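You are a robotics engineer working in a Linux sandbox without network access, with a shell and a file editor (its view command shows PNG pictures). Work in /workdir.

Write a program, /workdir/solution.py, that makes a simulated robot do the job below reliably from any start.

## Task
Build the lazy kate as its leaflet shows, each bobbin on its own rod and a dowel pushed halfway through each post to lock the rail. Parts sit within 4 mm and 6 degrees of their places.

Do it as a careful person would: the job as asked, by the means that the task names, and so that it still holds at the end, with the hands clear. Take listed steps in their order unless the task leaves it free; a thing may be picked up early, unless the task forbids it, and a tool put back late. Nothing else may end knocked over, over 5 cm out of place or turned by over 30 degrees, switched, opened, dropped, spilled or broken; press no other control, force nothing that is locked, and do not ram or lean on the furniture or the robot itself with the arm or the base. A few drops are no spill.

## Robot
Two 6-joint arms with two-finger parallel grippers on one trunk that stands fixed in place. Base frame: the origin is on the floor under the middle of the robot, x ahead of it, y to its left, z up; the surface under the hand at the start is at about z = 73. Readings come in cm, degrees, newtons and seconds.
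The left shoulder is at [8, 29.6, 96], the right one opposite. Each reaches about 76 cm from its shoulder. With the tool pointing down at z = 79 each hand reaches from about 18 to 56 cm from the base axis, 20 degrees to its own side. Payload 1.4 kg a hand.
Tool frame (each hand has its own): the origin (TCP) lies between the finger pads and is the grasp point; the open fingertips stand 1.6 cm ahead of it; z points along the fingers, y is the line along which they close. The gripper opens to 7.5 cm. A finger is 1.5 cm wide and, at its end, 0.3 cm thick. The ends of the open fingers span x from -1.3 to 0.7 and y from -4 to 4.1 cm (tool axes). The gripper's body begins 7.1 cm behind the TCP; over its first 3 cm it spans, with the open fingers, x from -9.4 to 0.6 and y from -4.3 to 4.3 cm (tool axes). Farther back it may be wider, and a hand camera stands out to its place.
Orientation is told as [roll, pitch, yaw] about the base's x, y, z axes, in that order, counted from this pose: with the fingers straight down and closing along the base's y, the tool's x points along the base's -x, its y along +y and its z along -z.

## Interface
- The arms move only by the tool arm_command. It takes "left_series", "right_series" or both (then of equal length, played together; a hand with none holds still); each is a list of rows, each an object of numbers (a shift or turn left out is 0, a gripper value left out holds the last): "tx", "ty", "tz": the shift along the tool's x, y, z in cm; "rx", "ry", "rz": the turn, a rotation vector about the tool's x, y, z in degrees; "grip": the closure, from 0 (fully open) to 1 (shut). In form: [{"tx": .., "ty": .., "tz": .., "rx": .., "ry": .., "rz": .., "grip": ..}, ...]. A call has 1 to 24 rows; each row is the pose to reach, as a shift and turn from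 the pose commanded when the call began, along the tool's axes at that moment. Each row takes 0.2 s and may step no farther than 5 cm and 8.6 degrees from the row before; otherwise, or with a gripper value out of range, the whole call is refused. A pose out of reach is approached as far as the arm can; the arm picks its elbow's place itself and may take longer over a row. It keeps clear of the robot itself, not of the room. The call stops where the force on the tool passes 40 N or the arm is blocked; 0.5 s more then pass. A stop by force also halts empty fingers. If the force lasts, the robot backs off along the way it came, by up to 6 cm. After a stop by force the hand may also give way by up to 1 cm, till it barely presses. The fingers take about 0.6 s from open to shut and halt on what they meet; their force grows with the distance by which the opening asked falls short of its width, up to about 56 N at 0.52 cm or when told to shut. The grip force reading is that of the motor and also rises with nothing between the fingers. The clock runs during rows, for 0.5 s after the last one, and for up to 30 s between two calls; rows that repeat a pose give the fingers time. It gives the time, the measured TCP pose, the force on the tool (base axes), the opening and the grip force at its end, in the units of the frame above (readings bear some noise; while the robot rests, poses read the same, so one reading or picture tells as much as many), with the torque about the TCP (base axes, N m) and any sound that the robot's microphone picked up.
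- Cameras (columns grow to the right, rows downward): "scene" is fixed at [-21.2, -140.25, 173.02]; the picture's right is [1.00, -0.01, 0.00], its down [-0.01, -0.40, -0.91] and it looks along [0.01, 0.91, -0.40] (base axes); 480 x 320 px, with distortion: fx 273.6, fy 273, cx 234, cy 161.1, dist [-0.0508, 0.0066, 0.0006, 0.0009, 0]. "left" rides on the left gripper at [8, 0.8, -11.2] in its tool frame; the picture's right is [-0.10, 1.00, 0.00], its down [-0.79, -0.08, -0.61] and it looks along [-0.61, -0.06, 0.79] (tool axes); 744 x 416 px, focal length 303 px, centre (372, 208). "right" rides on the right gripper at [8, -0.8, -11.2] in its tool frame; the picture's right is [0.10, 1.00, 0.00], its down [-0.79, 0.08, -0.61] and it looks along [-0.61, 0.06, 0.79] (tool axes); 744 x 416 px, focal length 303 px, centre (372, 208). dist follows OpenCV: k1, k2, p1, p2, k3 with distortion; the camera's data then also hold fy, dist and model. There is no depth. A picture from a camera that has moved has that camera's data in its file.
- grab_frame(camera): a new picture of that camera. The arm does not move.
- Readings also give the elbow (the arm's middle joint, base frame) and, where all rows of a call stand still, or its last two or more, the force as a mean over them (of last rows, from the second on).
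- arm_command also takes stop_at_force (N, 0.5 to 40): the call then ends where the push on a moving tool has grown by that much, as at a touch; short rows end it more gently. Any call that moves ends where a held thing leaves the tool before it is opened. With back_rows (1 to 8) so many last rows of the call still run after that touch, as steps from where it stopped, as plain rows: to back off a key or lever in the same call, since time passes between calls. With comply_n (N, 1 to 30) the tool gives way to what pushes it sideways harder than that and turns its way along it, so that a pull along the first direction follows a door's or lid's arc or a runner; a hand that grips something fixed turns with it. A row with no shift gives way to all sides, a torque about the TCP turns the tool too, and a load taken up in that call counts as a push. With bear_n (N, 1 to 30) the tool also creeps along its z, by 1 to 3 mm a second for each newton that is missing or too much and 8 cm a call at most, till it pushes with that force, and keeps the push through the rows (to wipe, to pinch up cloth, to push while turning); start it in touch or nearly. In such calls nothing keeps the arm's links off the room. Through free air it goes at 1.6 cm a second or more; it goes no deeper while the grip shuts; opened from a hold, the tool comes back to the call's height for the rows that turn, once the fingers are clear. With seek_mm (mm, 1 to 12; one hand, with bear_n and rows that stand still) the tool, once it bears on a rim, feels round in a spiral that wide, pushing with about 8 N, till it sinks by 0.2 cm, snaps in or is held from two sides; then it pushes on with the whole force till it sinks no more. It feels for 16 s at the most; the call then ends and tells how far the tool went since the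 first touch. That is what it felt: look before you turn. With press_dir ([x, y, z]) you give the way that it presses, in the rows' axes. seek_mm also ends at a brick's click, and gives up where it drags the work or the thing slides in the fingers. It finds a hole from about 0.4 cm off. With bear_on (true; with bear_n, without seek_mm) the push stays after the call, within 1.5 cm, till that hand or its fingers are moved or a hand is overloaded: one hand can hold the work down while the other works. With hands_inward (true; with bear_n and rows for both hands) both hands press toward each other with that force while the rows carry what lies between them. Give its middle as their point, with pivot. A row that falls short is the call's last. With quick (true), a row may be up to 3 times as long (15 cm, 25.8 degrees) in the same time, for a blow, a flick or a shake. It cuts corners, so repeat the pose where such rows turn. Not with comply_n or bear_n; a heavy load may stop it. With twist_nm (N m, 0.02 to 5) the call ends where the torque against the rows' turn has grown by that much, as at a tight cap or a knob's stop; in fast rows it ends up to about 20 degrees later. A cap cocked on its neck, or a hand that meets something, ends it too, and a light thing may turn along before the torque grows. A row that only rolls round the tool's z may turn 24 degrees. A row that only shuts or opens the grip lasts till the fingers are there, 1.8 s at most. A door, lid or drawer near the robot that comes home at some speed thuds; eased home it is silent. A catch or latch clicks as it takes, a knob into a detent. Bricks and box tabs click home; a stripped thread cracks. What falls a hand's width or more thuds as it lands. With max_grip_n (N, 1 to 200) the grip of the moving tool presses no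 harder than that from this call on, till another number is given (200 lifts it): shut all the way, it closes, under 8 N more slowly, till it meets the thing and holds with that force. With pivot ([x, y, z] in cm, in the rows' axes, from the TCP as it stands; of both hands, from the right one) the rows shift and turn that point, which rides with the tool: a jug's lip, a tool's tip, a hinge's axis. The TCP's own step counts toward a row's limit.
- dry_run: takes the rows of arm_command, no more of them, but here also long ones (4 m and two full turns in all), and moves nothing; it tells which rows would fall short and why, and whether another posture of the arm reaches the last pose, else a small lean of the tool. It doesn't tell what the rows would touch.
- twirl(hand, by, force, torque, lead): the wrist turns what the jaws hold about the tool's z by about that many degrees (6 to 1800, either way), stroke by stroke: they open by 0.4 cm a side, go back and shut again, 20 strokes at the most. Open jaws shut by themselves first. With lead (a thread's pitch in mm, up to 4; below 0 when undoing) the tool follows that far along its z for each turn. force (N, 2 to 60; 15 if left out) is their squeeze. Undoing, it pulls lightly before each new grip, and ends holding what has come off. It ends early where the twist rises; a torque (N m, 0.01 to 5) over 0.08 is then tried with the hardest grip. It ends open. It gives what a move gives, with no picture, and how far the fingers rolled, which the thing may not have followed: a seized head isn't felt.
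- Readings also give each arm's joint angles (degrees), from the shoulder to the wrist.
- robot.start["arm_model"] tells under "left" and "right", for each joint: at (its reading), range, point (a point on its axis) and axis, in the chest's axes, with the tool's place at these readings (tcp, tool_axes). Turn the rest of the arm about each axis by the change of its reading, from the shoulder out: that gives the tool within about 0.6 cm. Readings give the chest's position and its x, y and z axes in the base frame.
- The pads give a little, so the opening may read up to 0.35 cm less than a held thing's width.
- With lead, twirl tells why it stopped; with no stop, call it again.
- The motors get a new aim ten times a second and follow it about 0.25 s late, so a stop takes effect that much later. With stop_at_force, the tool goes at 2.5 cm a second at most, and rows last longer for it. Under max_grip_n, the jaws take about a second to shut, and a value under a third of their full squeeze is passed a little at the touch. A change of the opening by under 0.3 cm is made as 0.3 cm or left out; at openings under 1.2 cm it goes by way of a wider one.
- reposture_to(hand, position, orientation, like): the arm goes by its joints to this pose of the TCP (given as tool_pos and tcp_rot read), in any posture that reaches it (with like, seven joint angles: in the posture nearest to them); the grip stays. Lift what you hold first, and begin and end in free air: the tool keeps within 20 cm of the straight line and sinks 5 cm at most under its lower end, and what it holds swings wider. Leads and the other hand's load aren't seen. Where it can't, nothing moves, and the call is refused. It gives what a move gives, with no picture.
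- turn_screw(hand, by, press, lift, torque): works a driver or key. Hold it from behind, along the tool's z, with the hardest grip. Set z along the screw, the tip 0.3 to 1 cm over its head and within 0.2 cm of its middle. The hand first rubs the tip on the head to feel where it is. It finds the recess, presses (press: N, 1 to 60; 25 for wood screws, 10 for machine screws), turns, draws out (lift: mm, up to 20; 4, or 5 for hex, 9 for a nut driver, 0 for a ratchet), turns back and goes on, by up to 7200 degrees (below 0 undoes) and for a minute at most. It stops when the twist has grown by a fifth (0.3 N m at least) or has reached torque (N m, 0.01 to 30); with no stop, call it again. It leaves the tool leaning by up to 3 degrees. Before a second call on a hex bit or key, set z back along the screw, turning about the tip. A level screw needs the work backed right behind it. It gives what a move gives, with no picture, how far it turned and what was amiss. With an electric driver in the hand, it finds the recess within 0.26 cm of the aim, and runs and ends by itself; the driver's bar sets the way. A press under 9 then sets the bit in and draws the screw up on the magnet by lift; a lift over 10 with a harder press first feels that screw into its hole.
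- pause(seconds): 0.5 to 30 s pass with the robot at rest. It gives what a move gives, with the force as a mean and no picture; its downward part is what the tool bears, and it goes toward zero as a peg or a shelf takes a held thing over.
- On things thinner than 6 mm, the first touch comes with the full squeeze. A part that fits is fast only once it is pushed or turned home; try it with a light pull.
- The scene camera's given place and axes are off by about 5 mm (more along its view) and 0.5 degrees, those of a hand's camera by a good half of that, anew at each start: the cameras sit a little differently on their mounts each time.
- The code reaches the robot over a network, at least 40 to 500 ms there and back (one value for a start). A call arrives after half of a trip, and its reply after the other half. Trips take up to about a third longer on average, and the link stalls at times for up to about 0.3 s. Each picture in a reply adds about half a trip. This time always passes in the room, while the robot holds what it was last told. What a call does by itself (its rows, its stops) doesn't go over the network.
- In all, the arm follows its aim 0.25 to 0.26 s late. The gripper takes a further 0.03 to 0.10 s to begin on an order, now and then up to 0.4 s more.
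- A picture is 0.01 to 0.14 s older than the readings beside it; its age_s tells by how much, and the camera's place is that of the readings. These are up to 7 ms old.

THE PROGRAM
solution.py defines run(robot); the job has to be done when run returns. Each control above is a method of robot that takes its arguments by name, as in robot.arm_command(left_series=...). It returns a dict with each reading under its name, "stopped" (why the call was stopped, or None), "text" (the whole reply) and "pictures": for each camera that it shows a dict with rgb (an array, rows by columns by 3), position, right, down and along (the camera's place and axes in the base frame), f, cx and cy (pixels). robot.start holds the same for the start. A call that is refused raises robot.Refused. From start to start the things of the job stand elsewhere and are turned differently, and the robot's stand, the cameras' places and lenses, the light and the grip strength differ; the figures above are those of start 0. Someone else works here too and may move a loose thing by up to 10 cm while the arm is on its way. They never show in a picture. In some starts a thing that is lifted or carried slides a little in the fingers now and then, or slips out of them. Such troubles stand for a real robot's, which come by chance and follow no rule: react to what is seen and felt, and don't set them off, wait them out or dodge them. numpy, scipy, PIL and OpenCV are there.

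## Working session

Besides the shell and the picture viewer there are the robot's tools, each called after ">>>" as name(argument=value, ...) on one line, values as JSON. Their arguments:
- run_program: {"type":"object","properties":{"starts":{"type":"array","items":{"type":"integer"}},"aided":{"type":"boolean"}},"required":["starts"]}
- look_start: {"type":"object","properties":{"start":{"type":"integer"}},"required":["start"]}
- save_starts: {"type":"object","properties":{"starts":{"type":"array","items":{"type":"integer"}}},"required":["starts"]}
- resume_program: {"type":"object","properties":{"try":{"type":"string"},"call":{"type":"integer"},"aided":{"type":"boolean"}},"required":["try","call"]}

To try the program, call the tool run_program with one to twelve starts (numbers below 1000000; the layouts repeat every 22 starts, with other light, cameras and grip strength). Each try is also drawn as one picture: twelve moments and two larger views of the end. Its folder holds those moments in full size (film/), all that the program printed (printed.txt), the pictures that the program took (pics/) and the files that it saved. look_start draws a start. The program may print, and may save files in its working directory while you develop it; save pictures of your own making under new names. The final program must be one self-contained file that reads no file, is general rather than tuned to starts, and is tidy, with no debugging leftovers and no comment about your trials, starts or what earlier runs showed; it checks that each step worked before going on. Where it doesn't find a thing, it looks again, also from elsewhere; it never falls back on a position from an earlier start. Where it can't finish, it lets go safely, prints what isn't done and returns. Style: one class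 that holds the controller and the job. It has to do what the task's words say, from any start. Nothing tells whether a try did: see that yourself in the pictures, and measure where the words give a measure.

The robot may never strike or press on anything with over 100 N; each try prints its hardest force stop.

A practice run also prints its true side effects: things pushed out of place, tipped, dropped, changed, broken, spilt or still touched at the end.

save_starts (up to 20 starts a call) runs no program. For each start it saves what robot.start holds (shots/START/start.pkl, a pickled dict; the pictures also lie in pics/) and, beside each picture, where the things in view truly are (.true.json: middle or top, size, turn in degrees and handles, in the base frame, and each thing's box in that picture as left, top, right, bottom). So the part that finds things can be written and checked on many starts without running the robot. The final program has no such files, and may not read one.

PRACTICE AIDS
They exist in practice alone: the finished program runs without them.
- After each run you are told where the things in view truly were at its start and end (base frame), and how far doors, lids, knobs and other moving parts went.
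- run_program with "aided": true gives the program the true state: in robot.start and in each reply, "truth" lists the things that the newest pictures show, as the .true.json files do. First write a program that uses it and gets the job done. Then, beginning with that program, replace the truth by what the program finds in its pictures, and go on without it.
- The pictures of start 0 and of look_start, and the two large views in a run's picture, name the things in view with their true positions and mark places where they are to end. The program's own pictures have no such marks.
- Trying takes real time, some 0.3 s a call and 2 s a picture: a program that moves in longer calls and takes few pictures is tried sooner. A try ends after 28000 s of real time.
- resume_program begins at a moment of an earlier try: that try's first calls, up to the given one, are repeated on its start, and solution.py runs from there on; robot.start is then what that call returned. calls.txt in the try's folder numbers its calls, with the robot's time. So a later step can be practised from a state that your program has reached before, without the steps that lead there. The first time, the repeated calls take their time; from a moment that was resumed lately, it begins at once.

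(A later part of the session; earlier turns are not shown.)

```bash
cd /workdir && cat src/f_ctrl.py && cat offlib.py && cat ov.py && cat inj.py
```

```text
class LazyKate:
    """The controller and the job. A step that does not work raises RuntimeError and is tried again."""

    def __init__(self, robot):
        self.robot = robot
        self.random = np.random.default_rng(0)
        self.left, self.right = self.arms = [make_arm(robot.start, side) for side in ('left', 'right')]
        for arm in self.arms:
            arm.foot = pose(-np.array(KIT_GUESS))
            locate(arm)
        self.board, self.table, self.leaflet = body('board', BOARD), body('table', TABLE), body('leaflet', LEAFLET)
        self.base = SimpleNamespace(name='base', solids=BASE, colour='pine', middle=1.2 * Z, frame=np.eye(4),
                                    rest=np.eye(4), seat=np.eye(4), spread=IN_FENCE, doubt=IN_FENCE, lean=0.0)
        self.steps = list_steps(self.base)
        self.parts = [part for step in self.steps for part in step]
        self.unknown = [body('unknown things', [block('room', (0, 0, 8), (70, 150, 18))])]

    @property
    def scene(self):
        return [self.board, self.base, self.table, self.leaflet] + [part for part in self.parts if part.found]

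    @property
    def missing(self):
        return [part for part in self.parts if not part.found]

    @property
    def unseated(self):
        return [part for part in self.parts if not part.seated]

    def other(self, arm):
        return self.right if arm is self.left else self.left

    # ------------------------------------------------------------ moving

    def take_in(self, reply):
        for arm in self.arms:
            arm.gap = reply[arm.side + '_finger_gap']
            follow(arm, read_pose(reply, arm.side))

    def command(self, arm, rows, **options):
        """Sends rows to one arm, and checks that what is held still is. Gives the reason of a stop, if any."""
        try:
            reply = self.robot.arm_command(**{arm.side + '_series': rows}, **options)
        except self.robot.Refused as refusal:
            raise RuntimeError(f'a move was refused: {refusal}') from refusal
        self.take_in(reply)
        self.trace(arm, rows, options, reply)
        for each in self.arms:
            if each.part and not grips_width(each, each.width):
                self.take_in(self.robot.pause(seconds=1.5))
                part, each.width = each.part, each.gap + 0.1
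                if each.gap < 0.25:
                    each.part, part.found = None, False
                raise RuntimeError(f'the {part.name} slipped in the {each.side} hand')
        return reply['stopped']

    def play(self, arm, postures, rest=1, **options):
        """Runs through true postures, one a row, or more rows where a step is too long for one."""
        aims = [reading_for(arm, joints) for joints in postures]
        aims += aims[-1:] * rest
        for _ in range(12):
            rows, at = [], arm.read
            while aims and len(rows) < 24:
                twist = twist_between(at, aims[0], at[:3, 3])
                count = int(max(np.linalg.norm(twist[:3]) / 4.5, np.linalg.norm(twist[3:]) / 8)) + 1
                at = aims.pop(0) if count == 1 else twisted(at, twist / count, at[:3, 3])
                step = inverse(arm.read) @ at
                rows.append(dict(zip(('tx', 'ty', 'tz', 'rx', 'ry', 'rz'), np.r_[step[:3, 3], turn_of(step)].tolist())))
            stopped = self.command(arm, rows, **options)
            if stopped or not aims:
                return stopped
        return 'the way is too long'

    def slide(self, arm, tool, step=0.6, stir=0.0, **options):
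        """Moves the tool in a straight line, or circling round that line by stir."""
        start = arm.tool
        twist = twist_between(start, tool, start[:3, 3])
        length = max(np.linalg.norm(twist[:3]), np.linalg.norm(twist[3:]) / 2.5)
        count = max(int(np.ceil(length / step)), 22 if stir else 1)
        shifts = stirring(count, stir, unit(twist[:3]))
        tools = [shifted(twisted(start, twist * (k + 1) / count, start[:3, 3]), shifts[k]) for k in range(count)]
        return self.play(arm, joints_for(arm, np.array(tools)), **options)

    def approach(self, arm, tool, way, beyond=0.0, stir=0.0, **options):
        """Backs off and comes up to a pose along a way: the joints' friction then leaves the same error each time."""
        marks = [-1.0, -1.5, -1.4, -1.1, -0.85, -0.6, -0.4, -0.2, 0.0]
        shifts = [way * mark for mark in marks]
        if stir:
            spiral = np.linspace(0.4, beyond - 0.15, 30)[:, None] * way + stirring(30, stir, way)
            shifts += [way * 0.2, *spiral, way * beyond]
        else:
            shifts += [way * mark for mark in np.linspace(0, beyond, int(beyond / 0.2) + 1)[1:]]
        return self.play(arm, joints_for(arm, np.array([shifted(tool, shift) for shift in shifts])), rest=0, **options)

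    def bear(self, arm, way, force, **options):
        """Pushes along a way with a force."""
        return self.command(arm, [{}] * 6, bear_n=force, press_dir=(way @ arm.tool[:3, :3]).tolist(), **options)

    def set_gap(self, arm, gap, force=200):
        if abs(gap - arm.gap) > 0.2:
            self.command(arm, [{'grip': float(np.clip(1 - gap / FULL_GAP, 0, 1))}], max_grip_n=force)

    def room_for(self, arm, joints, gap, skip=(), load=None):
        """For each posture, how far an arm and a load stay from the things and from postures that proved barred."""
        things = without(self.scene, [*skip, arm.part]) + self.unknown + [body('trunk', TRUNK, arm.foot)]
        barred = [np.linalg.norm((joints - posture) * JOINT_LEVERS, axis=-1) - 2 for posture in arm.barred]
        return np.min([clearance(arm_balls(arm, joints, gap, load), things)] + barred, 0)

    def waypoints(self, arm, ends, count):
        """Postures that may lead from one to another: backed off, raised, and a number at random between the two."""
        tools = tool_at(arm, ends)
        lifts = np.array([(0, -a, -b, a + b - c, 0, 0) for a, b, c in ((8, 0, 0), (18, 0, 8), (30, -8, 15))])
        raised = ends[:, None] + lifts
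        near = [shifted(tool @ pose((0, 0, -back)), rise * Z)
                for tool, back, rise in product(tools, (0, 4, 9), (0, 4, 8, 14))]
        joints = np.vstack([*raised, raised.mean(0), joints_for(arm, np.array(near))])
        if count:
            between = tool_at(arm, ends[0] + self.random.uniform(-0.1, 1.1, (count, 1)) * (ends[1] - ends[0]))
            between[:, :3, 3] += self.random.uniform((-14, -8, 0), (8, 8, 18), (count, 3))
            joints = np.vstack([joints, joints_for(arm, between)]) + self.random.normal(0, 5, (len(joints) + count, 6))
        return joints[(joint_room(arm.linkage, joints) > 5) & (tool_at(arm, joints)[:, 2, 3] < 42)]

    def find_route(self, arm, goal):
        """Postures on a free way to a goal, or None. To pass near things or low between the loose parts is a risk."""
        load, ends, others = load_balls(arm), np.array([arm.joints, goal]), own_balls(self.other(arm))

        def measure(joints):
            balls = arm_balls(arm, joints, arm.gap, load)
            room = np.minimum(self.room_for(arm, joints, arm.gap, load=load), ball_clearance(balls, others) - 2.5)
            return room, lowest(balls), tool_at(arm, joints)[:, :3, 3]

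        end_room, end_height, end_places = measure(ends)

        def risk(joints):
            room, height, places = measure(joints)
            away = places[:, None] - end_places
            gained = (room[:, None] - end_room + 0.3) / (0.2 * np.linalg.norm(away, axis=-1) + 0.01)
            leeway = np.maximum(gained.max(1), (room - 1) / 1.5)
            climb = (end_height - 4 + 0.8 * np.linalg.norm(away[..., :2], axis=-1)).min(1)
            low = height < np.minimum(climb, LOOSE_HEIGHT)
            return np.where(leeway > 0.1, 80 * np.maximum(1 - leeway, 0) ** 2 + 50 * low, np.inf)

        nodes, known, path = ends, {}, None
        for count, bearable in ((0, 12), (30, 30), (60, 60), (120, np.inf)):
            nodes = np.vstack([nodes, self.waypoints(arm, ends, count)])
            risks = risk(nodes)
            nodes, risks = nodes[np.isfinite(risks)], risks[np.isfinite(risks)]
            path, worst = cheapest_path(nodes, risks, risk, known)
            if worst < bearable:
                break
        self.note('route', arm.side, count, round(worst, 1), path and len(path))
        return nodes[path] if path else None

    def paced(self, arm, route):
        """A route as postures one row apart, which lie closer together where it is tight."""
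        postures = []
        for start, end in zip(route, route[1:]):
            fine = np.linspace(start, end, int(np.linalg.norm((end - start) * JOINT_LEVERS) / 0.5) + 2)
            tools = tool_at(arm, fine)
            room = self.room_for(arm, fine[::4], arm.gap, load=load_balls(arm)).repeat(4)[:len(fine) - 1]
            shifts = np.linalg.norm(np.diff(tools[:, :3, 3], axis=0), axis=1)
            turns = np.degrees(np.linalg.norm(np.diff(tools[:, :3, :3], axis=0), axis=(1, 2)) / np.sqrt(2))
            rows = np.r_[0, np.cumsum(np.maximum(shifts, turns / 1.8) / np.clip(0.8 + 0.55 * room, 1.0, 3.6))]
            marks = np.linspace(0, rows[-1], int(rows[-1]) + 2)[1:]
            shares = np.interp(marks, rows, np.linspace(0, 1, len(rows)))
            postures += [start + (end - start) * share for share in shares]
        return postures

    def travel(self, arm, tool, may_park=True):
        """Takes the tool to a pose by a free way, if need be after parking the other arm."""
        goal = joints_for(arm, tool)
        if np.abs(goal - arm.joints).max() < 0.2:
            return
        route = self.find_route(arm, goal)
        if route is None and may_park and not self.other(arm).part:
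            self.park(self.other(arm))
            route = self.find_route(arm, goal)
        if route is None:
            raise RuntimeError(f'there is no free way for the {arm.side} arm')
        postures = self.paced(arm, route)
        stopped = self.play(arm, postures, rest=2)
        if stopped or np.linalg.norm(arm.tool[:3, 3] - tool[:3, 3]) > 2.5:
            reached = np.argmin(np.linalg.norm((postures - arm.joints) * JOINT_LEVERS, axis=1))
            arm.barred.append(postures[min(reached + 2, len(postures) - 1)])
            raise RuntimeError(f'the {arm.side} arm did not arrive: {stopped}')

    def park(self, arm):
        side = 1 if arm is self.left else -1
        home = arm.foot @ pose((28, 34 * side, 102), tool_axes(15, -10 * side))
        if np.linalg.norm(arm.tool[:3, 3] - home[:3, 3]) > 2:
            self.travel(arm, home, may_park=False)

    def make_way(self, arm, tools, gap):
        """Parks the other arm if it stands near some poses of this one."""
        balls = arm_balls(arm, joints_for(arm, np.array(tools)), gap, load_balls(arm))
        if ball_clearance(balls, own_balls(self.other(arm))).min() < 5:
            self.park(self.other(arm))

exec(open('/workdir/off.py').read())
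import json
def layout(s):
    st=pickle.load(open(f'/workdir/shots/{s}/start.pkl','rb'))
    r=Dummy(); r.start=st
    k=LazyKate(r)
    T=json.load(open(f'/workdir/shots/{s}/pics/000_scene.true.json'))['things']
    for c in ('left','right'): T+=json.load(open(f'/workdir/shots/{s}/pics/000_{c}.true.json'))['things']
    g=[t for t in T if 'dowel' in t['name']]; K=np.array((g[0]['centre'][0]+12.5,max(t['centre'][1] for t in g)+24,73.9))
    for a in k.arms: a.foot=pose(-K); locate(a)
    k.unknown=[]; k.K=K
    for p in k.parts:
        if not p.loose: continue
        key={'rail':'top rail','peg':'tension peg'}.get(p.name,p.name.split()[0]+' plying')
        t=next((t for t in T if key in t['name']),None)
        if t is None: print('no truth',p.name); p.found=True; continue
        c=np.array(t['centre'])-K
        if p.name=='rail': R=turn((0,0,t['yaw']+90))
        elif t['tilt']: R=turn((0,0,t['yaw']+90))@turn((0,90,0))
        else: R=np.eye(3)
        p.frame=p.rest=pose(c,R)@pose(-p.middle); p.found=True; p.spread=LYING
    return k
def put(arm,tool):
    arm.read_joints=joints_for(arm,tool); arm.read=reading_for(arm,joints_for(arm,tool)); arm.read_joints=backward(arm.linkage,arm.read); locate(arm)
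def tdesc(tool):
    z=tool[:3,2]; return 'tilt %.0f head %.0f'%(np.degrees(np.arccos(-z[2])),np.degrees(np.arctan2(z[1],z[0])))
import zlib
def run_views(run):
    d=sorted(glob.glob(f'/workdir/runs/{run}*'))[0]
    S=pickle.load(open(d+'/states.pkl','rb')); P=sorted((f for f in glob.glob(d+'/pics/*.png') if not os.path.basename(f).startswith('000_')),key=lambda f:int(os.path.basename(f).split('_')[0]))
    return d,S,P
def get_view(S,P,n):
    s=next(s for s in S if s['n']==n); f=P[s['pic']-1]
    j=json.load(open(f[:-4]+'.json')); j['rgb']=cv2.imread(f)[:,:,::-1]; v=make_view(j); v.name=f'{n}.png'; v.file=f
    v.frame=s['frame']; v.hidden=np.unpackbits(np.frombuffer(zlib.decompress(s['hidden']),np.uint8))[:v.hidden.size].reshape(v.hidden.shape)>0
    return v,s
def set_state(k,s):
    for p,(f,fo) in zip(k.parts,s['parts']): p.frame=f; p.found=fo
    k.base.frame=s['base']
def load_ck(d):
    return restore(Dummy(),sorted(glob.glob(d+'/ck_*.pkl'),key=lambda f:int(f.split('_')[-1][:-4]))[-1])
_d=open('/workdir/dev.py').read(); exec(_d[_d.index('def draw('):])
def level_under(place,bodies): return 30 - cast(bodies, np.array([place[0], place[1], 30.0]), -Z[None])[0][0]
# ov.py RUN n[:x0,y0,x1,y1] ... -> v/m.png: pictures with the estimate drawn (state just after that picture's own anchor; parts from the next state)
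exec(open('/workdir/offlib.py').read())
run=sys.argv[1]; d,S,P=run_views(run); k=load_ck(d); ims=[]
for spec in sys.argv[2:]:
    n=int(spec.split(':')[0]); v,s=get_view(S,P,n); set_state(k,s); im=cv2.imread(v.file); sc=1; x0=y0=0
    if ':' in spec:
        x0,y0,x1,y1=map(int,spec.split(':')[1].split(',')); sc=744/(x1-x0); im=cv2.resize(im[y0:y1,x0:x1],None,fx=sc,fy=sc,interpolation=cv2.INTER_CUBIC); im=cv2.copyMakeBorder(im[:416,:744],0,max(0,416-im.shape[0]),0,max(0,744-im.shape[1]),0)
    for b in [k.board,k.base]+[p for p in k.parts if p.found]:
        for so in b.solids:
            c=carry(b.frame,corners_of(so)); px,dep=project(v,c)
            if (dep<1).any(): continue
            h=cv2.convexHull((((px-(x0,y0)+.5)*sc-.5)*8).astype(np.int32)); cv2.polylines(im,[h],True,(0,255,0) if (b is k.board or b is k.base) else (255,0,255),1,cv2.LINE_AA,3)
    cv2.putText(im,f'{n} {s["side"]}',(5,18),0,0.6,(0,255,255),2); ims.append(im)
while len(ims)%2: ims.append(ims[0]*0)
cv2.imwrite('/workdir/v/m.png',np.vstack([np.hstack(ims[i:i+2]) for i in range(0,len(ims),2)]))

# practice only: lets parts fall on their way, to exercise the recovery
DROP={}; SKIP=()
_travel=LazyKate.travel; _install=LazyKate.install; _join=LazyKate.join
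def _join2(self,part,plan,stir):
    self.carrying=True
    try: return _join(self,part,plan,stir)
    finally: self.carrying=False
def _travel2(self,arm,tool,may_park=True):
    p=arm.part
    if p and getattr(self,'carrying',0) and not hasattr(p,'dropped'):
        p.dropped=True; i=[q is p for q in self.parts].index(True)
        if self.rng.uniform()<DROP.get(i,0):
            route=self.find_route(arm,joints_for(arm,tool))
            if route is not None:
                P=self.paced(arm,route); P=P[:max(2,int(len(P)*self.rng.uniform(.15,.9)))]
                self.play(arm,P,rest=0); self.note('DROP',i,p.name,carry(p.frame,p.middle))
                arm.part=None; self.set_gap(arm,arm.gap+1.2); self.robot.pause(seconds=.5); arm.part=p; self.set_gap(arm,0)
    return _travel(self,arm,tool,may_park)
def _install2(self,part):
    i=[q is part for q in self.parts].index(True)
    if i in SKIP and not hasattr(part,'skipped'):
        self.search(); part.skipped=True
    elif part.attempts>(7 if part.through else 6) or any(hasattr(h,'skipped') for h in part.hosts):
        self.note('GIVE UP',i,part.name,self.truth(part)); part.skipped=True
        for a in self.arms:
            if a.part: self.put_away(a)
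        if not part.found: part.found=True; part.frame=part.rest=pose((0,0,-40)); part.loose=False
    else: return _install(self,part)
LazyKate.unseated=property(lambda s:[p for p in s.parts if not p.seated and not hasattr(p,'skipped')])
LazyKate.travel=_travel2; LazyKate.install=_install2; LazyKate.join=_join2
LazyKate.recheck_=LazyKate.recheck
LazyKate.recheck=lambda s,p:None if hasattr(p,'skipped') else s.recheck_(p)
def main(robot):
    k=LazyKate(robot); k.rng=np.random.default_rng(int(np.asarray(robot.start['pictures']['scene']['rgb']).sum()))
    for g,p in (((0,1),.4),((2,3,4),1),((5,6,7),1),((8,9,10),1),((11,),.3),((15,),1)): DROP[int(k.rng.choice(g))]=p
    k.build()
```

```bash
cd /workdir && ls runs | tail -30 && grep -n "TROUBLE\|GRIP FAILED\|INJ\|DROP" runs/037_start105/notes.txt | head -60
```

```text
032_start95
032_start96
032_start97
032_start98
032_start99
033_start100
033_start104
033_start95
036_start105
036_start106
036_start107
036_start108
036_start109
036_start110
036_start111
036_start112
036_start113
036_start114
036_start115
036_start116
037_start105
037_start106
037_start107
037_start108
037_start110
037_start111
037_start112
037_start114
037_start115
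037_start116
413:[160] DROP 4 rod [ 1.62  6.29 26.07]
416:[164] TROUBLE the rod slipped in the left hand
629:[211] TROUBLE the rod was not found
844:[262] GRIP FAILED 0.0 0.8
860:[270] GRIP FAILED 0.0 0.8
876:[278] GRIP FAILED 0.0 0.8
892:[286] GRIP FAILED 0.0 0.8
909:[295] GRIP FAILED 0.0 0.8
925:[303] GRIP FAILED 0.0 0.8
941:[311] GRIP FAILED 0.0 0.8
957:[319] GRIP FAILED 0.0 0.8
974:[328] GRIP FAILED 0.0 0.8
990:[336] GRIP FAILED 0.0 0.8
993:[338] TROUBLE the rod could not be picked up
1008:[344] GRIP FAILED 0.0 0.8
1024:[352] GRIP FAILED 0.0 0.8
1041:[361] GRIP FAILED 0.0 0.8
1058:[369] GRIP FAILED 0.0 0.8
1074:[377] GRIP FAILED 0.0 0.8
1090:[385] GRIP FAILED 0.0 0.8
1106:[393] GRIP FAILED 0.0 0.8
1123:[401] GRIP FAILED 0.0 0.8
1139:[409] GRIP FAILED 0.0 0.8
1171:[425] TROUBLE the rod could not be picked up
1394:[474] TROUBLE the rod was not found
1644:[529] TROUBLE no hand can get at the rod
1750:[579] DROP 6 washer [-2.95 24.57 12.62]
1753:[583] TROUBLE the washer slipped in the left hand
1870:[633] DROP 8 yellow bobbin [  8.9  -14.1   17.84]
1873:[637] TROUBLE the yellow bobbin slipped in the right hand
2210:[783] TROUBLE the dowel does not sit right
2338:[842] TROUBLE the dowel does not sit right
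2565:[944] DROP 15 guide [  7.17 -26.47  17.77]
2568:[948] TROUBLE the guide slipped in the right hand
```

```bash
cd /workdir && sed -n 413,470p runs/037_start105/notes.txt | cut -c1-220; echo ...; sed -n 800,845p runs/037_start105/notes.txt | cut -c1-220
```

```text
[160] DROP 4 rod [ 1.62  6.29 26.07]
[161] t=257.7 left n=1 {'max_grip_n': 200} tool=[ 1.96  6.38 25.52] F=[1.6, -1.2, 1.7] gap=1.88 heard: thud
[163] t=259.9 left n=1 {'max_grip_n': 200} tool=[ 1.96  6.36 25.48] F=[2.0, -2.7, 0.8] gap=0.0 
[164] TROUBLE the rod slipped in the left hand
[164] AGAIN rod 
[164] route left 0 0.0 2
[165] t=264.5 left n=8  tool=[-13.71  -0.08  19.66] F=[-0.4, 2.3, -1.0] gap=0.0 
[166] anchor left 0.98 312 [ 0.03 -0.04 -0.04  0.14  0.07 -0.01]
[166] detect rod  0.0 44 -13.4 True True [10.12 36.92  7.5 ] [ 0.11  0.13 -0.  ]
[166] detect rod  0.48 27 -2.5 True True [16.65 13.63  0.36] [ 0.18 -0.38 -2.15]
[166] detect rod  0.52 25 -0.8 True True [16.46 13.57  0.39] [-0.01  0.03  1.06]
[166] detect rod tilted 0.46 28 -8.3 True True [14.62 12.74  1.7 ] [ 1.14 -2.23 -1.34]
[166] detect rod tilted 0.43 28 -9.3 True True [14.01 12.44  1.76] [-0.12  0.27  1.65]
[166] route right 0 0.0 2
[167] t=268.4 right n=12  tool=[-11.71 -22.51  17.87] F=[-2.6, -0.1, -1.3] gap=7.5 
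[168] anchor right 0.95 223 [-0.02  0.05  0.01 -0.04 -0.13  0.24]
[168] detect rod  0.0 0 -0.0 True True [10.  37.   7.5] [0. 0. 0.]
[168] route left 0 5.1 2
[169] t=272.3 left n=14  tool=[14.18 10.29 17.  ] F=[-6.5, 2.4, -2.1] gap=0.0 
[170] anchor left 0.95 92 [-0.04 -0.01  0.04  0.05 -0.02  0.18]
[170] detect rod  0.0 0 -0.0 True True [10.  37.   7.5] [0. 0. 0.]
[170] detect rod  0.29 7 -1.9 True False [  0.16 -10.23   2.78] [ 0.01 -0.    2.84]
[170] detect rod  0.29 7 -1.9 True True [ 0.27 -8.15  2.78] [ 0.  -0.  -5.4]
[170] detect rod  0.0 0 -4.1 True True [ -0.82 -14.82   2.31] [-1.6  -2.23  1.66]
[170] detect rod  0.57 7 -0.3 True True [ 35.11 -31.23   0.36] [ 0.17 -0.26 -4.22]
[170] detect rod  0.57 7 -0.1 True True [ 34.94 -30.96   0.37] [ 0.1  -0.16 -2.78]
[170] detect rod  0.57 7 -0.6 True True [ 35.15 -31.09   0.35] [ 0.32 -0.34 -5.86]
[170] detect rod  0.57 7 -0.0 True True [ 34.96 -31.02   0.38] [ 0.05 -0.1  -1.84]
[170] detect rod tilted 0.12 16 -11.0 True True [-0.1  -9.01  3.72] [ 0.48 -0.08 -5.16]
[170] detect rod tilted 0.12 16 -11.0 True True [ 0.18 -7.99  2.92] [-0.03 -0.   -9.07]
[170] detect rod tilted 0.31 13 -7.0 True True [ -0.62 -11.71   4.37] [ 1.5  -0.32 -0.68]
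[170] route left 0 0.0 2
[171] t=277.0 left n=15  tool=[-11.75   7.38  16.4 ] F=[1.0, -0.3, -1.0] gap=0.0 
[172] anchor left 0.83 249 [ 0.13 -0.   -0.02  0.06 -0.08  0.03]
[172] detect rod  0.0 0 -0.0 True True [10.  37.   7.5] [0. 0. 0.]
[172] route left 0 0.0 3
[173] t=281.6 left n=17  tool=[ 6.85 31.89 14.16] F=[-3.2, -1.5, -0.6] gap=0.0 
[174] anchor left 0.93 277 [ 0.02 -0.02 -0.   -0.1  -0.05  0.07]
[174] detect rod  0.0 98 -29.4 True True [10.  37.   7.5] [0. 0. 0.]
[174] detect rod  0.51 71 -4.8 True True [29.27 20.79  0.44] [ 0.03 -1.16  1.32]
[174] detect rod  0.5 72 -4.2 True True [29.67 20.73  0.39] [-0.02 -0.41 -2.48]
[174] detect rod tilted 0.53 76 -14.4 True True [28.04 21.19  0.8 ] [-0.   -3.37  3.77]
[174] detect rod tilted 0.53 74 -14.1 True True [28.66 21.03  0.66] [ 0.12 -2.18 -0.54]
[174] route right 0 0.0 2
[175] t=284.8 right n=8  tool=[  5.2  -33.19  18.56] F=[-3.4, 0.5, -0.4] gap=7.5 
[176] anchor right 0.92 170 [-0.02 -0.   -0.01  0.05  0.03 -0.14]
[176] detect rod  0.0 30 -9.0 True True [10.  37.   7.5] [0. 0. 0.]
[176] detect rod  0.06 52 -25.6 True True [ 32.62 -15.13   0.39] [ 0.01  0.   -0.63]
[176] detect rod  0.08 51 -24.7 True True [ 35.19 -13.6    0.5 ] [-0.41 -0.18  6.  ]
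[176] detect rod tilted 0.06 52 -34.9 True True [ 32.61 -15.12   0.41] [-0.41 -0.27 -2.48]
[176] detect rod tilted 0.07 45 -30.1 True True [ 31.72 -15.58   2.04] [-20.88  -8.35 -23.86]
[176] route left 0 0.0 2
[177] t=288.3 left n=10  tool=[-10.76  39.99  27.2 ] F=[2.0, 1.3, 1.0] gap=0.0 
[178] anchor left 0.93 274 [ 0.02 -0.04  0.02 -0.06  0.13  0.  ]
[178] detect rod  0.1 41 -9.1 True True [ 9.98 36.31  7.5 ] [-0.52  0.05  0.02]
[178] detect rod  0.56 36 -0.6 True True [12.26 -9.56  0.4 ] [ 0.44  0.31 -1.38]
[178] detect rod  0.44 34 -3.7 True True [12.1  -9.37  0.39] [0.01 0.   1.58]
[178] detect rod  0.53 45 -2.1 True True [29.52 20.81  0.42] [ 0.01 -0.88  3.53]
...
[249] detect rod  0.45 44 -4.5 False True [-6.2  -5.64  2.8 ] [-0.18 -0.01 -0.83]
[249] detect rod tilted 0.41 51 -16.2 True True [-5.47 -4.17  3.36] [-4.63  0.17  2.26]
[249] detect rod tilted 0.39 51 -17.2 True True [-5.48 -4.07  3.39] [-4.65 -0.37 -3.71]
[249] route left 0 0.0 2
[250] t=440.9 left n=17  tool=[-18.02  24.72  18.86] F=[-0.7, -0.1, -0.2] gap=0.0 
[251] anchor left 0.94 214 [-0.02  0.01 -0.02 -0.01 -0.14 -0.18]
[251] detect rod  0.0 0 -0.0 False True [ 29.87 -20.84   0.39] [0. 0. 0.]
[251] detect rod  0.58 12 0.3 True True [14.29 -0.79  0.39] [-0.03 -0.06  0.37]
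[251] detect rod  0.58 12 -0.2 True True [14.4  -0.81  0.36] [-0.19 -0.35 -2.32]
[251] detect rod  0.0 0 -0.0 True True [10.44 11.93  0.39] [0. 0. 0.]
[251] detect rod  0.0 0 -0.0 True True [15.16 10.95  0.39] [0. 0. 0.]
[251] detect rod tilted 0.55 11 -3.6 True True [12.84  0.08  1.68] [-0.36 -0.62  0.82]
[251] detect rod tilted 0.6 10 -2.9 True True [13.23 -0.17  1.73] [-1.86 -3.64 -2.48]
[251] detect rod tilted 0.0 7 -6.8 True False [ 8.3  12.46  2.42] [-0.03 -0.11  0.01]
[251] route right 0 0.0 2
[252] t=443.8 right n=8  tool=[  9.86 -39.56  13.98] F=[2.8, -0.2, -0.2] gap=7.5 
[253] anchor right 0.93 152 [-0.09 -0.   -0.05 -0.01 -0.03 -0.11]
[253] detect rod  0.46 39 -3.6 False True [ 29.96 -20.89   0.39] [ 0.   -0.1   2.18]
[253] detect rod  0.07 54 -25.9 True True [ 33.31 -14.9    0.4 ] [-0.09 -0.06  1.96]
[253] detect rod  0.32 62 -15.2 False True [ 37.95 -14.47   0.49] [ 0.71  0.03 -8.04]
[253] detect rod  0.9 29 9.9 True True [  0.72 -43.18  -0.5 ] [-0.    0.11  0.1 ]
[253] detect rod  0.69 16 2.0 True True [  0.77 -43.23  -0.5 ] [ 0.01  0.11 -0.7 ]
[253] detect rod tilted 0.11 54 -33.3 True True [ 33.19 -15.06   0.45] [-0.84 -0.52  2.39]
[253] detect rod tilted 0.35 62 -22.8 True True [ 36.61 -13.6    0.89] [ 4.95  0.32 -2.9 ]
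[253] detect rod tilted 0.87 30 3.3 True True [  1.29 -43.48   0.3 ] [-0.    1.72  0.72]
[253] route right 0 0.0 2
[254] t=447.0 right n=8  tool=[ -2.01 -55.49  18.92] F=[2.8, -1.9, 0.3] gap=7.5 
[255] anchor right 0.97 177 [-0.06  0.03  0.04 -0.05 -0.12 -0.13]
[255] pin rod False 80 39 [(0.69, 59), (0.93, 89)] [ -3.96 -43.25  -0.23] [-1. -0.  0.]
[255] PLAN rod right 7.0 grip [ 0.7  -1.21 10.12] toolz [ 0.08  0.2  -0.98] drop None stop [[ -0.87   0.5   -0.  ]
 [  6.5  -27.75   0.39]]
[256] t=450.6 right n=1 {'max_grip_n': 200} tool=[ -2.02 -55.41  19.01] F=[-0.4, -0.8, 0.9] gap=2.63 
[256] route right 0 0.0 2
[257] t=454.1 right n=14  tool=[ -7.12 -44.57   6.68] F=[0.7, -1.0, 0.3] gap=2.63 
[258] anchor right 0.99 113 [-0.01  0.17 -0.12  0.03  0.07  0.03]
[258] sight rod True 0.48 141 [ 0.04 -0.05  0.02 -0.   -0.53 -0.26]
[258] sight red bobbin True 0.78 60 [ 0.14  0.06 -0.05 -0.03  0.01 -0.  ]
[259] t=456.2 right n=5  tool=[ -6.73 -43.99   3.77] F=[0.6, -0.3, 2.3] gap=2.63 
[260] anchor right 1.0 99 [-0.02  0.05 -0.14  0.14  0.04 -0.23]
[260] sight rod True 0.48 143 [ 0.06 -0.05  0.03 -0.   -0.84 -0.34]
[260] sight red bobbin True 0.78 49 [ 0.06  0.01 -0.03  0.27 -0.78  0.02]
[261] t=458.5 right n=6 {'stop_at_force': 15} tool=[ -6.59 -43.61   1.17] F=[-1.0, -0.3, 7.2] gap=2.63 
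[261] miss [-0.04  0.03  0.04]
[262] t=459.6 right n=1 {'max_grip_n': 200} tool=[ -6.61 -43.45   1.34] F=[0.2, -1.2, 11.8] gap=0.0 
[262] GRIP FAILED 0.0 0.8
[263] t=460.6 right n=1 {'max_grip_n': 200} tool=[ -6.6  -43.55   1.16] F=[-1.0, -0.4, 5.9] gap=2.6 
```

```bash
cd /workdir && python ov.py 037_start105 166 168 170 255 && echo ok
```

```text
ok
```

View /workdir/v/m.png

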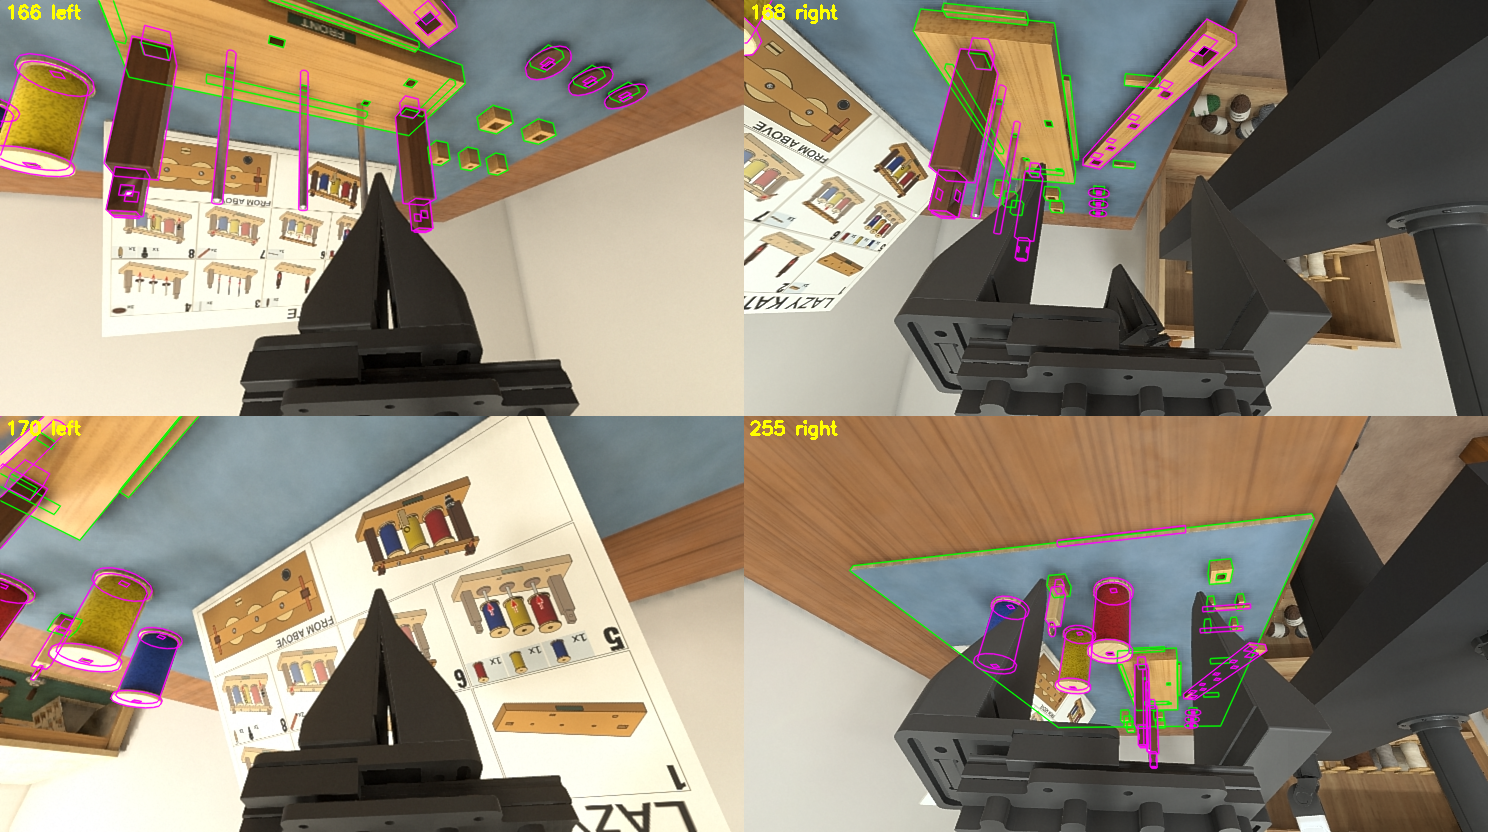

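```bash
cd /workdir && grep -n "GIVE UP" runs/037_start*/notes.txt | cut -c1-250; grep -n "def truth" -A22 dbg.py; grep -n "def clearance" -A22 src/*.py; python ov.py 037_start105 166:280,60,460,200 172 174 178
```

```text
runs/037_start105/notes.txt:1646:[529] GIVE UP 4 rod 
runs/037_start105/notes.txt:1840:[620] GIVE UP 7 washer 
runs/037_start105/notes.txt:2048:[712] GIVE UP 10 red bobbin 
runs/037_start106/notes.txt:1118:[391] GIVE UP 6 washer 
runs/037_start106/notes.txt:1447:[540] GIVE UP 8 yellow bobbin 
runs/037_start106/notes.txt:1837:[721] GIVE UP 10 red bobbin 
runs/037_start107/notes.txt:2577:[1123] GIVE UP 15 guide 
runs/037_start110/notes.txt:2979:[616] GIVE UP 3 rod 
runs/037_start110/notes.txt:3395:[768] GIVE UP 6 washer 
runs/037_start110/notes.txt:3469:[801] GIVE UP 8 yellow bobbin 
runs/037_start110/notes.txt:4984:[1468] GIVE UP 15 guide 
runs/037_start112/notes.txt:1237:[503] GIVE UP 9 blue bobbin 
runs/037_start115/notes.txt:1380:[537] GIVE UP 9 blue bobbin 
runs/037_start116/notes.txt:1628:[524] GIVE UP 6 washer 
runs/037_start116/notes.txt:2130:[748] GIVE UP 8 yellow bobbin 
runs/037_start116/notes.txt:2881:[1051] GIVE UP 11 rail 
src/d_arm.py:143:def clearance(balls, bodies, horizon=6.0):
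src/d_arm.py-144-    """For each set of balls, its least distance from some bodies, up to a horizon."""
src/d_arm.py-145-    flat = balls.reshape(-1, 4)
src/d_arm.py-146-    least = np.full(len(flat), horizon)
src/d_arm.py-147-    low, high = (flat[:, :3] - flat[:, 3:] - horizon).T.copy(), (flat[:, :3] + flat[:, 3:] + horizon).T.copy()
src/d_arm.py-148-    for thing in bodies:
src/d_arm.py-149-        for solid in thing.solids:
src/d_arm.py-150-            if solid.colour == 'hole':
src/d_arm.py-151-                continue
src/d_arm.py-152-            frame = thing.frame @ solid.frame
src/d_arm.py-153-            extent = np.abs(frame[:3, :3]) @ solid.half
src/d_arm.py-154-            near = np.flatnonzero(low[2] < frame[2, 3] + extent[2])
src/d_arm.py-155-            for axis in (1, 0):
src/d_arm.py-156-                near = near[(low[axis, near] < frame[axis, 3] + extent[axis])
src/d_arm.py-157-                            & (high[axis, near] > frame[axis, 3] - extent[axis])]
src/d_arm.py-158-            if not len(near):
src/d_arm.py-159-                continue
src/d_arm.py-160-            local = np.abs((flat[near, :3] - frame[:3, 3]) @ frame[:3, :3])
src/d_arm.py-161-            if solid.kind == 'cylinder':
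src/d_arm.py-162-                local[:, 0] = local[:, 1] = np.hypot(local[:, 0], local[:, 1])
src/d_arm.py-163-            beyond = (local - solid.half)[:, int(solid.kind == 'cylinder'):]
src/d_arm.py-164-            distance = np.linalg.norm(np.maximum(beyond, 0), axis=1) + np.minimum(beyond.max(1), 0)
src/d_arm.py-165-            least[near] = np.minimum(least[near], distance - flat[near, 3])
```

View /workdir/v/m.png

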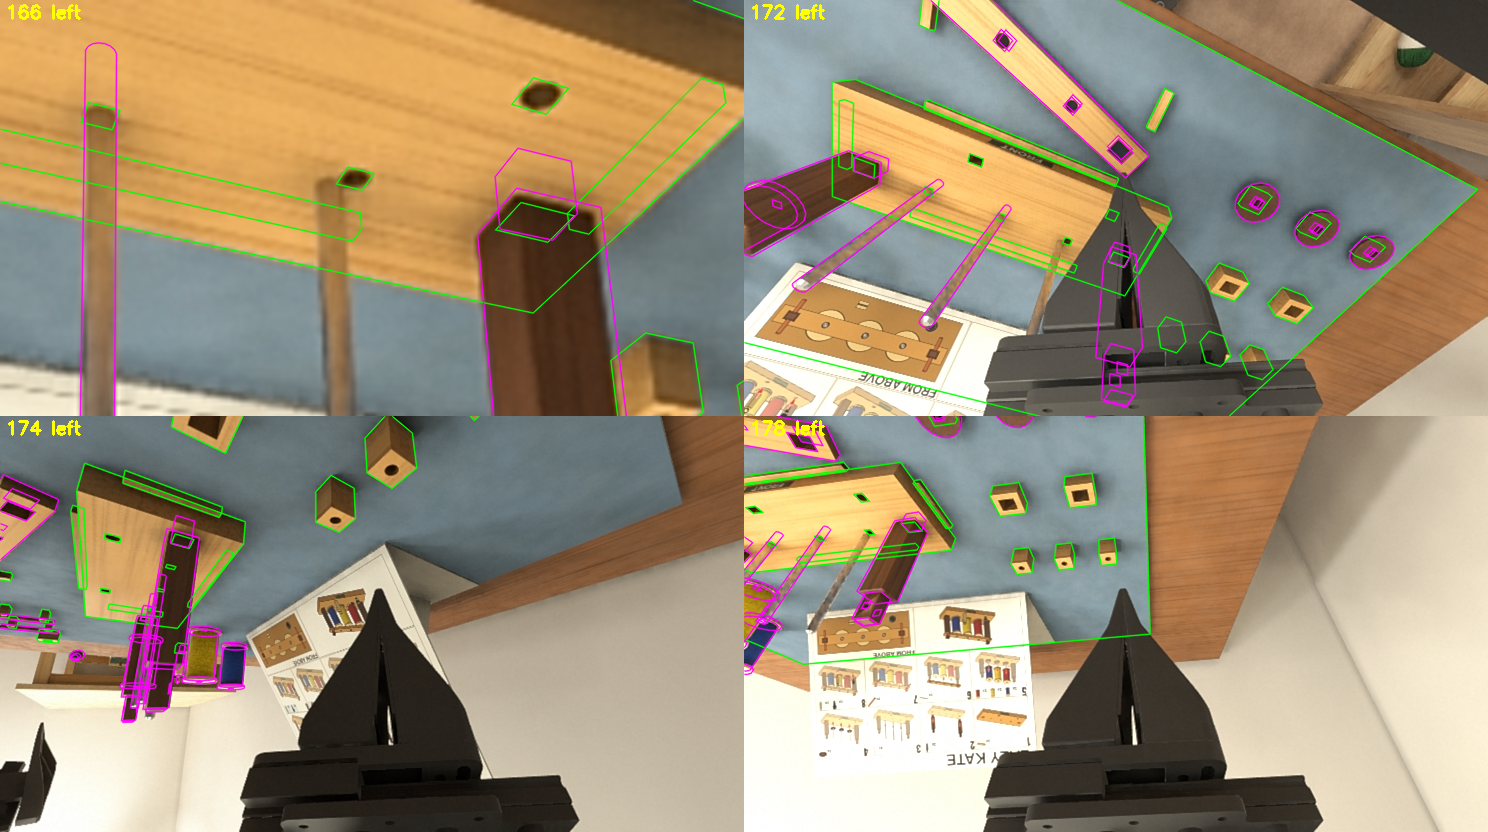

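```bash
cd /workdir && grep -n "DROP\|TROUBLE" runs/037_start116/notes.txt | head -20 | cut -c1-150; grep -n "DROP\|TROUBLE" runs/037_start106/notes.txt | head -20 | cut -c1-150; grep -n "DROP\|TROUBLE" runs/037_start110/notes.txt | head -20 | cut -c1-150; grep "anchor" runs/037_start116/notes.txt | awk -F'[][]' '$2>=318 && $2<=345 {print $2}' | tr '\n' ' '; python ov.py 037_start116 322 324 326 328
```

```text
151:[31] DROP 0 post [ 5.19  6.36 25.39]
154:[35] TROUBLE the post slipped in the left hand
488:[167] DROP 2 rod [ 5.53  3.3  22.32]
491:[171] TROUBLE the rod slipped in the left hand
812:[316] DROP 6 washer [ 1.75  4.8  19.88]
815:[320] TROUBLE the washer slipped in the left hand
982:[358] TROUBLE the washer was not found
1170:[402] TROUBLE the washer was not found
1322:[444] TROUBLE the washer was not found
1478:[484] TROUBLE the washer was not found
1626:[524] TROUBLE the washer was not found
1734:[574] DROP 8 yellow bobbin [ 2.93 -9.3  25.78]
1737:[578] TROUBLE the yellow bobbin slipped in the right hand
1849:[626] TROUBLE the yellow bobbin does not sit right
1923:[659] TROUBLE the yellow bobbin does not sit right
2004:[693] TROUBLE the yellow bobbin does not sit right
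2066:[721] TROUBLE the yellow bobbin does not sit right
2128:[748] TROUBLE the yellow bobbin does not sit right
2444:[881] TROUBLE the rail hangs on its way in
2499:[901] TROUBLE the rail hangs on its way in
380:[139] DROP 3 rod [ 5.54 15.1  25.6 ]
383:[143] TROUBLE the rod slipped in the left hand
674:[269] DROP 6 washer [ 1.1  10.77 21.09]
677:[273] TROUBLE the washer slipped in the left hand
710:[283] TROUBLE no hand can get at the washer
735:[291] TROUBLE no hand can get at the washer
803:[311] TROUBLE no hand can get at the washer
962:[353] TROUBLE the washer was not found
1116:[391] TROUBLE the washer was not found
1272:[461] TROUBLE the yellow bobbin does not sit right
1307:[477] TROUBLE the yellow bobbin does not sit right
1342:[493] TROUBLE the yellow bobbin does not sit right
1375:[508] TROUBLE the yellow bobbin does not sit right
1410:[524] TROUBLE the yellow bobbin does not sit right
1445:[540] TROUBLE the yellow bobbin does not sit right
1472:[554] TROUBLE the blue bobbin slipped in the right hand
1596:[612] DROP 10 red bobbin [ 17.9  -35.9   21.59]
1599:[616] TROUBLE the red bobbin slipped in the right hand
1695:[657] TROUBLE the red bobbin does not sit right
1732:[674] TROUBLE the red bobbin does not sit right
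366:[130] DROP 3 rod [ 5.15 12.48 24.33]
369:[134] TROUBLE the rod slipped in the left hand
713:[192] TROUBLE no hand can get at the rod
1164:[270] TROUBLE no hand can get at the rod
2292:[491] TROUBLE no hand can get at the rod
2867:[597] TROUBLE no hand can get at the rod
2977:[616] TROUBLE no hand can get at the rod
3077:[661] DROP 5 washer [-3.96 17.29 14.05]
3080:[665] TROUBLE the washer slipped in the left hand
3232:[708] TROUBLE the washer was not found
3504:[817] DROP 9 blue bobbin [  2.97 -17.03  26.36]
3507:[821] TROUBLE the blue bobbin slipped in the left hand
3847:[973] TROUBLE the dowel does not sit right
4019:[1051] TROUBLE the dowel does not sit right
4175:[1125] DROP 15 guide [ -2.04 -11.78  26.67]
4178:[1129] TROUBLE the guide slipped in the right hand
4405:[1225] TROUBLE the guide does not go in
4545:[1283] TROUBLE the guide does not go in
4680:[1338] TROUBLE the guide does not go in
4822:[1396] TROUBLE the guide does not go in
322 324 326 328 330 332 334 336 338 340 342 344 
```

View /workdir/v/m.png

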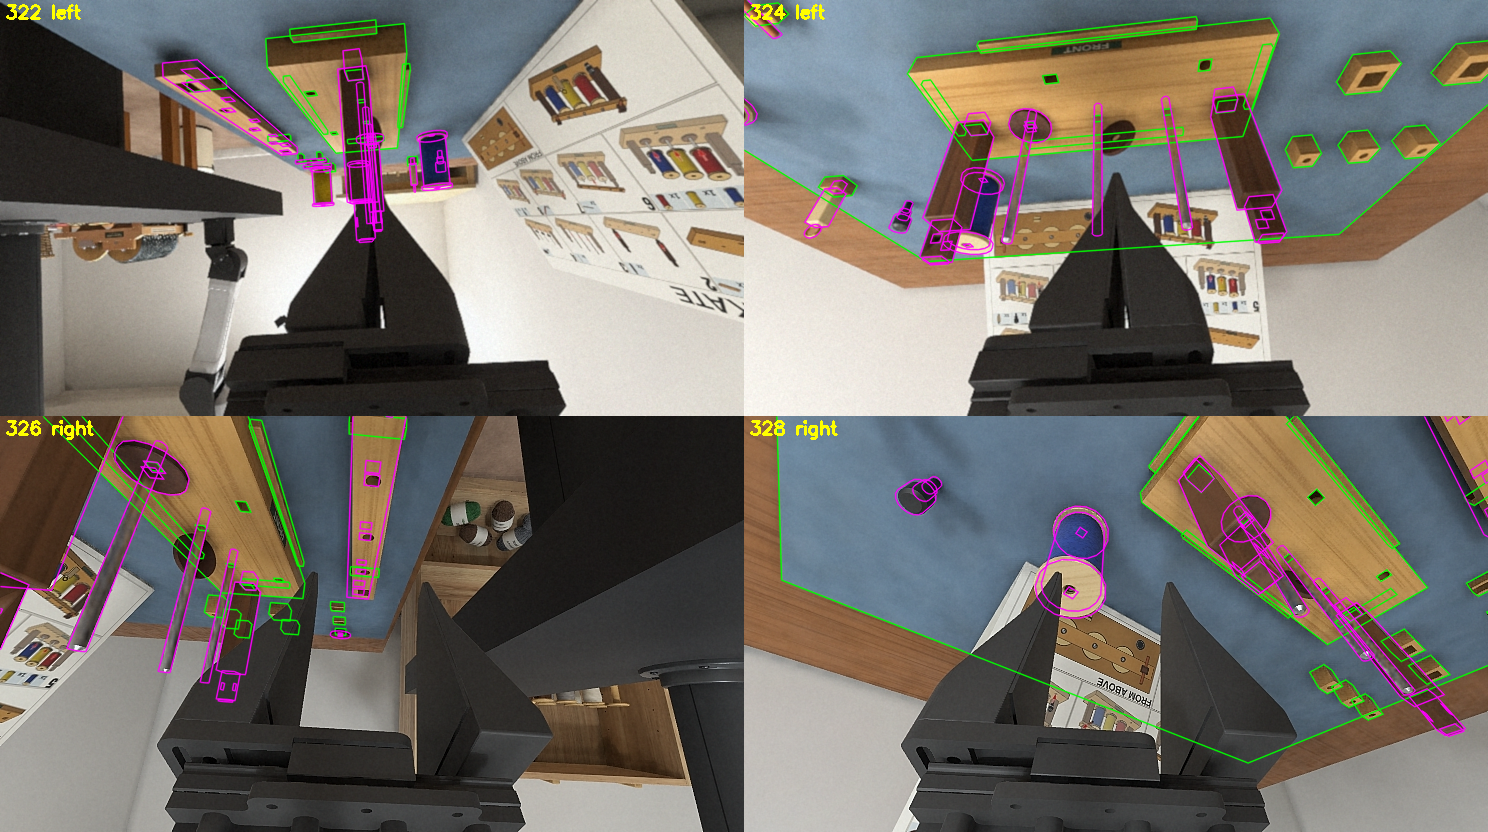

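```bash
cd /workdir && sed -n 677,712p runs/037_start106/notes.txt | cut -c1-200 | grep -v route; grep "anchor" runs/037_start110/notes.txt | awk -F'[][]' '$2>=134 && $2<=160 {print $2}' | tr '\n' ' '; python ov.py 037_start106 277 281 && cp v/m.png v/m1.png && python ov.py 037_start110 136 138 140 142 && python -c "
import cv2,numpy as np
cv2.imwrite('/workdir/v/m.png',np.vstack([cv2.imread('/workdir/v/m1.png'),cv2.imread('/workdir/v/m.png')]))"
```

```text
[273] TROUBLE the washer slipped in the left hand
[273] AGAIN washer 
[274] t=560.9 left n=17  tool=[-3.14 32.16 13.76] F=[-0.5, -0.1, 1.3] gap=0.0 
[275] anchor left 0.92 204 [-0.09  0.07 -0.04  0.02 -0.08  0.12]
[275] detect washer  0.0 0 -0.0 False True [-10.    30.5    1.05] [0. 0. 0.]
[275] detect washer  0.3 54 -18.5 True True [-0.97 19.06  2.68] [-1.41 -0.    0.07]
[275] detect washer  1.0 3 0.9 True True [ 3.35 13.62  0.28] [ 0.19  0.06 -0.  ]
[275] detect washer  0.32 22 -6.7 True True [10.32 23.08  0.25] [ 0.07 -0.32 -0.03]
[275] detect washer tilted 0.43 47 -16.8 True True [ 1.02 17.53  1.39] [13.43 -3.92  0.2 ]
[275] detect washer tilted 0.29 24 -12.8 True True [ 2.76 16.76  1.38] [12.8   0.44  0.06]
[275] detect washer tilted 0.25 48 -25.5 False True [ 9.54 25.6   1.71] [-7.79 -3.29 -0.26]
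[276] t=564.6 right n=7  tool=[  3.33 -19.02  15.21] F=[0.5, -0.2, 0.9] gap=7.5 
[277] anchor right 0.98 163 [ 0.    0.01  0.04  0.01  0.07 -0.09]
[277] detect washer  0.62 13 -0.5 False True [-9.08 29.67  0.92] [ 0.08 -0.45  0.  ]
[277] detect washer  0.89 28 6.6 True True [2.13 9.35 2.59] [-1.01 -0.3  -0.01]
[277] detect washer  0.0 0 -0.0 True True [-4.9  25.41  0.25] [0. 0. 0.]
[277] detect washer tilted 0.87 31 2.1 True True [2.16 7.79 3.24] [-2.35 -1.05  0.02]
[277] detect washer tilted 0.0 0 -2.0 True True [-4.92 25.5   0.22] [0. 0. 0.]
[278] t=570.5 left n=19  tool=[-4.55  9.47 15.94] F=[-2.8, 1.4, 0.0] gap=0.0 
[279] anchor left 0.98 393 [ 0.05  0.01  0.   -0.07 -0.08  0.03]
[279] pin washer True 45 44 [(0.86, 29), (0.83, 53)] [2.18 9.28 2.63] [0. 0. 1.]
[280] anchor left 0.98 393 [ 0.01  0.   -0.   -0.01  0.   -0.  ]
[281] anchor right 0.97 161 [ 0.    0.02  0.02 -0.05  0.07 -0.02]
[281] sight rod True 0.52 147 [ 0.34 -0.19  0.    1.17  1.7  -0.02]
[281] SURVEY 2 [-0.03  0.03  0.  ] 
[282] t=577.5 left n=16  tool=[-5.44  4.07 17.43] F=[-2.3, 1.1, -0.1] gap=0.0 
[283] anchor left 0.94 177 [ 0.13  0.07 -0.09  0.16  0.06  0.05]
[283] sight rod True 0.45 189 [-0.02  0.03 -0.    0.07  0.07  0.  ]
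[283] SURVEY 3 [-0.02 -0.01  0.  ] 
[283] TROUBLE no hand can get at the washer
[283] AGAIN washer 
136 138 140 142 143 145 147 149 151 153 155 157 159 
```

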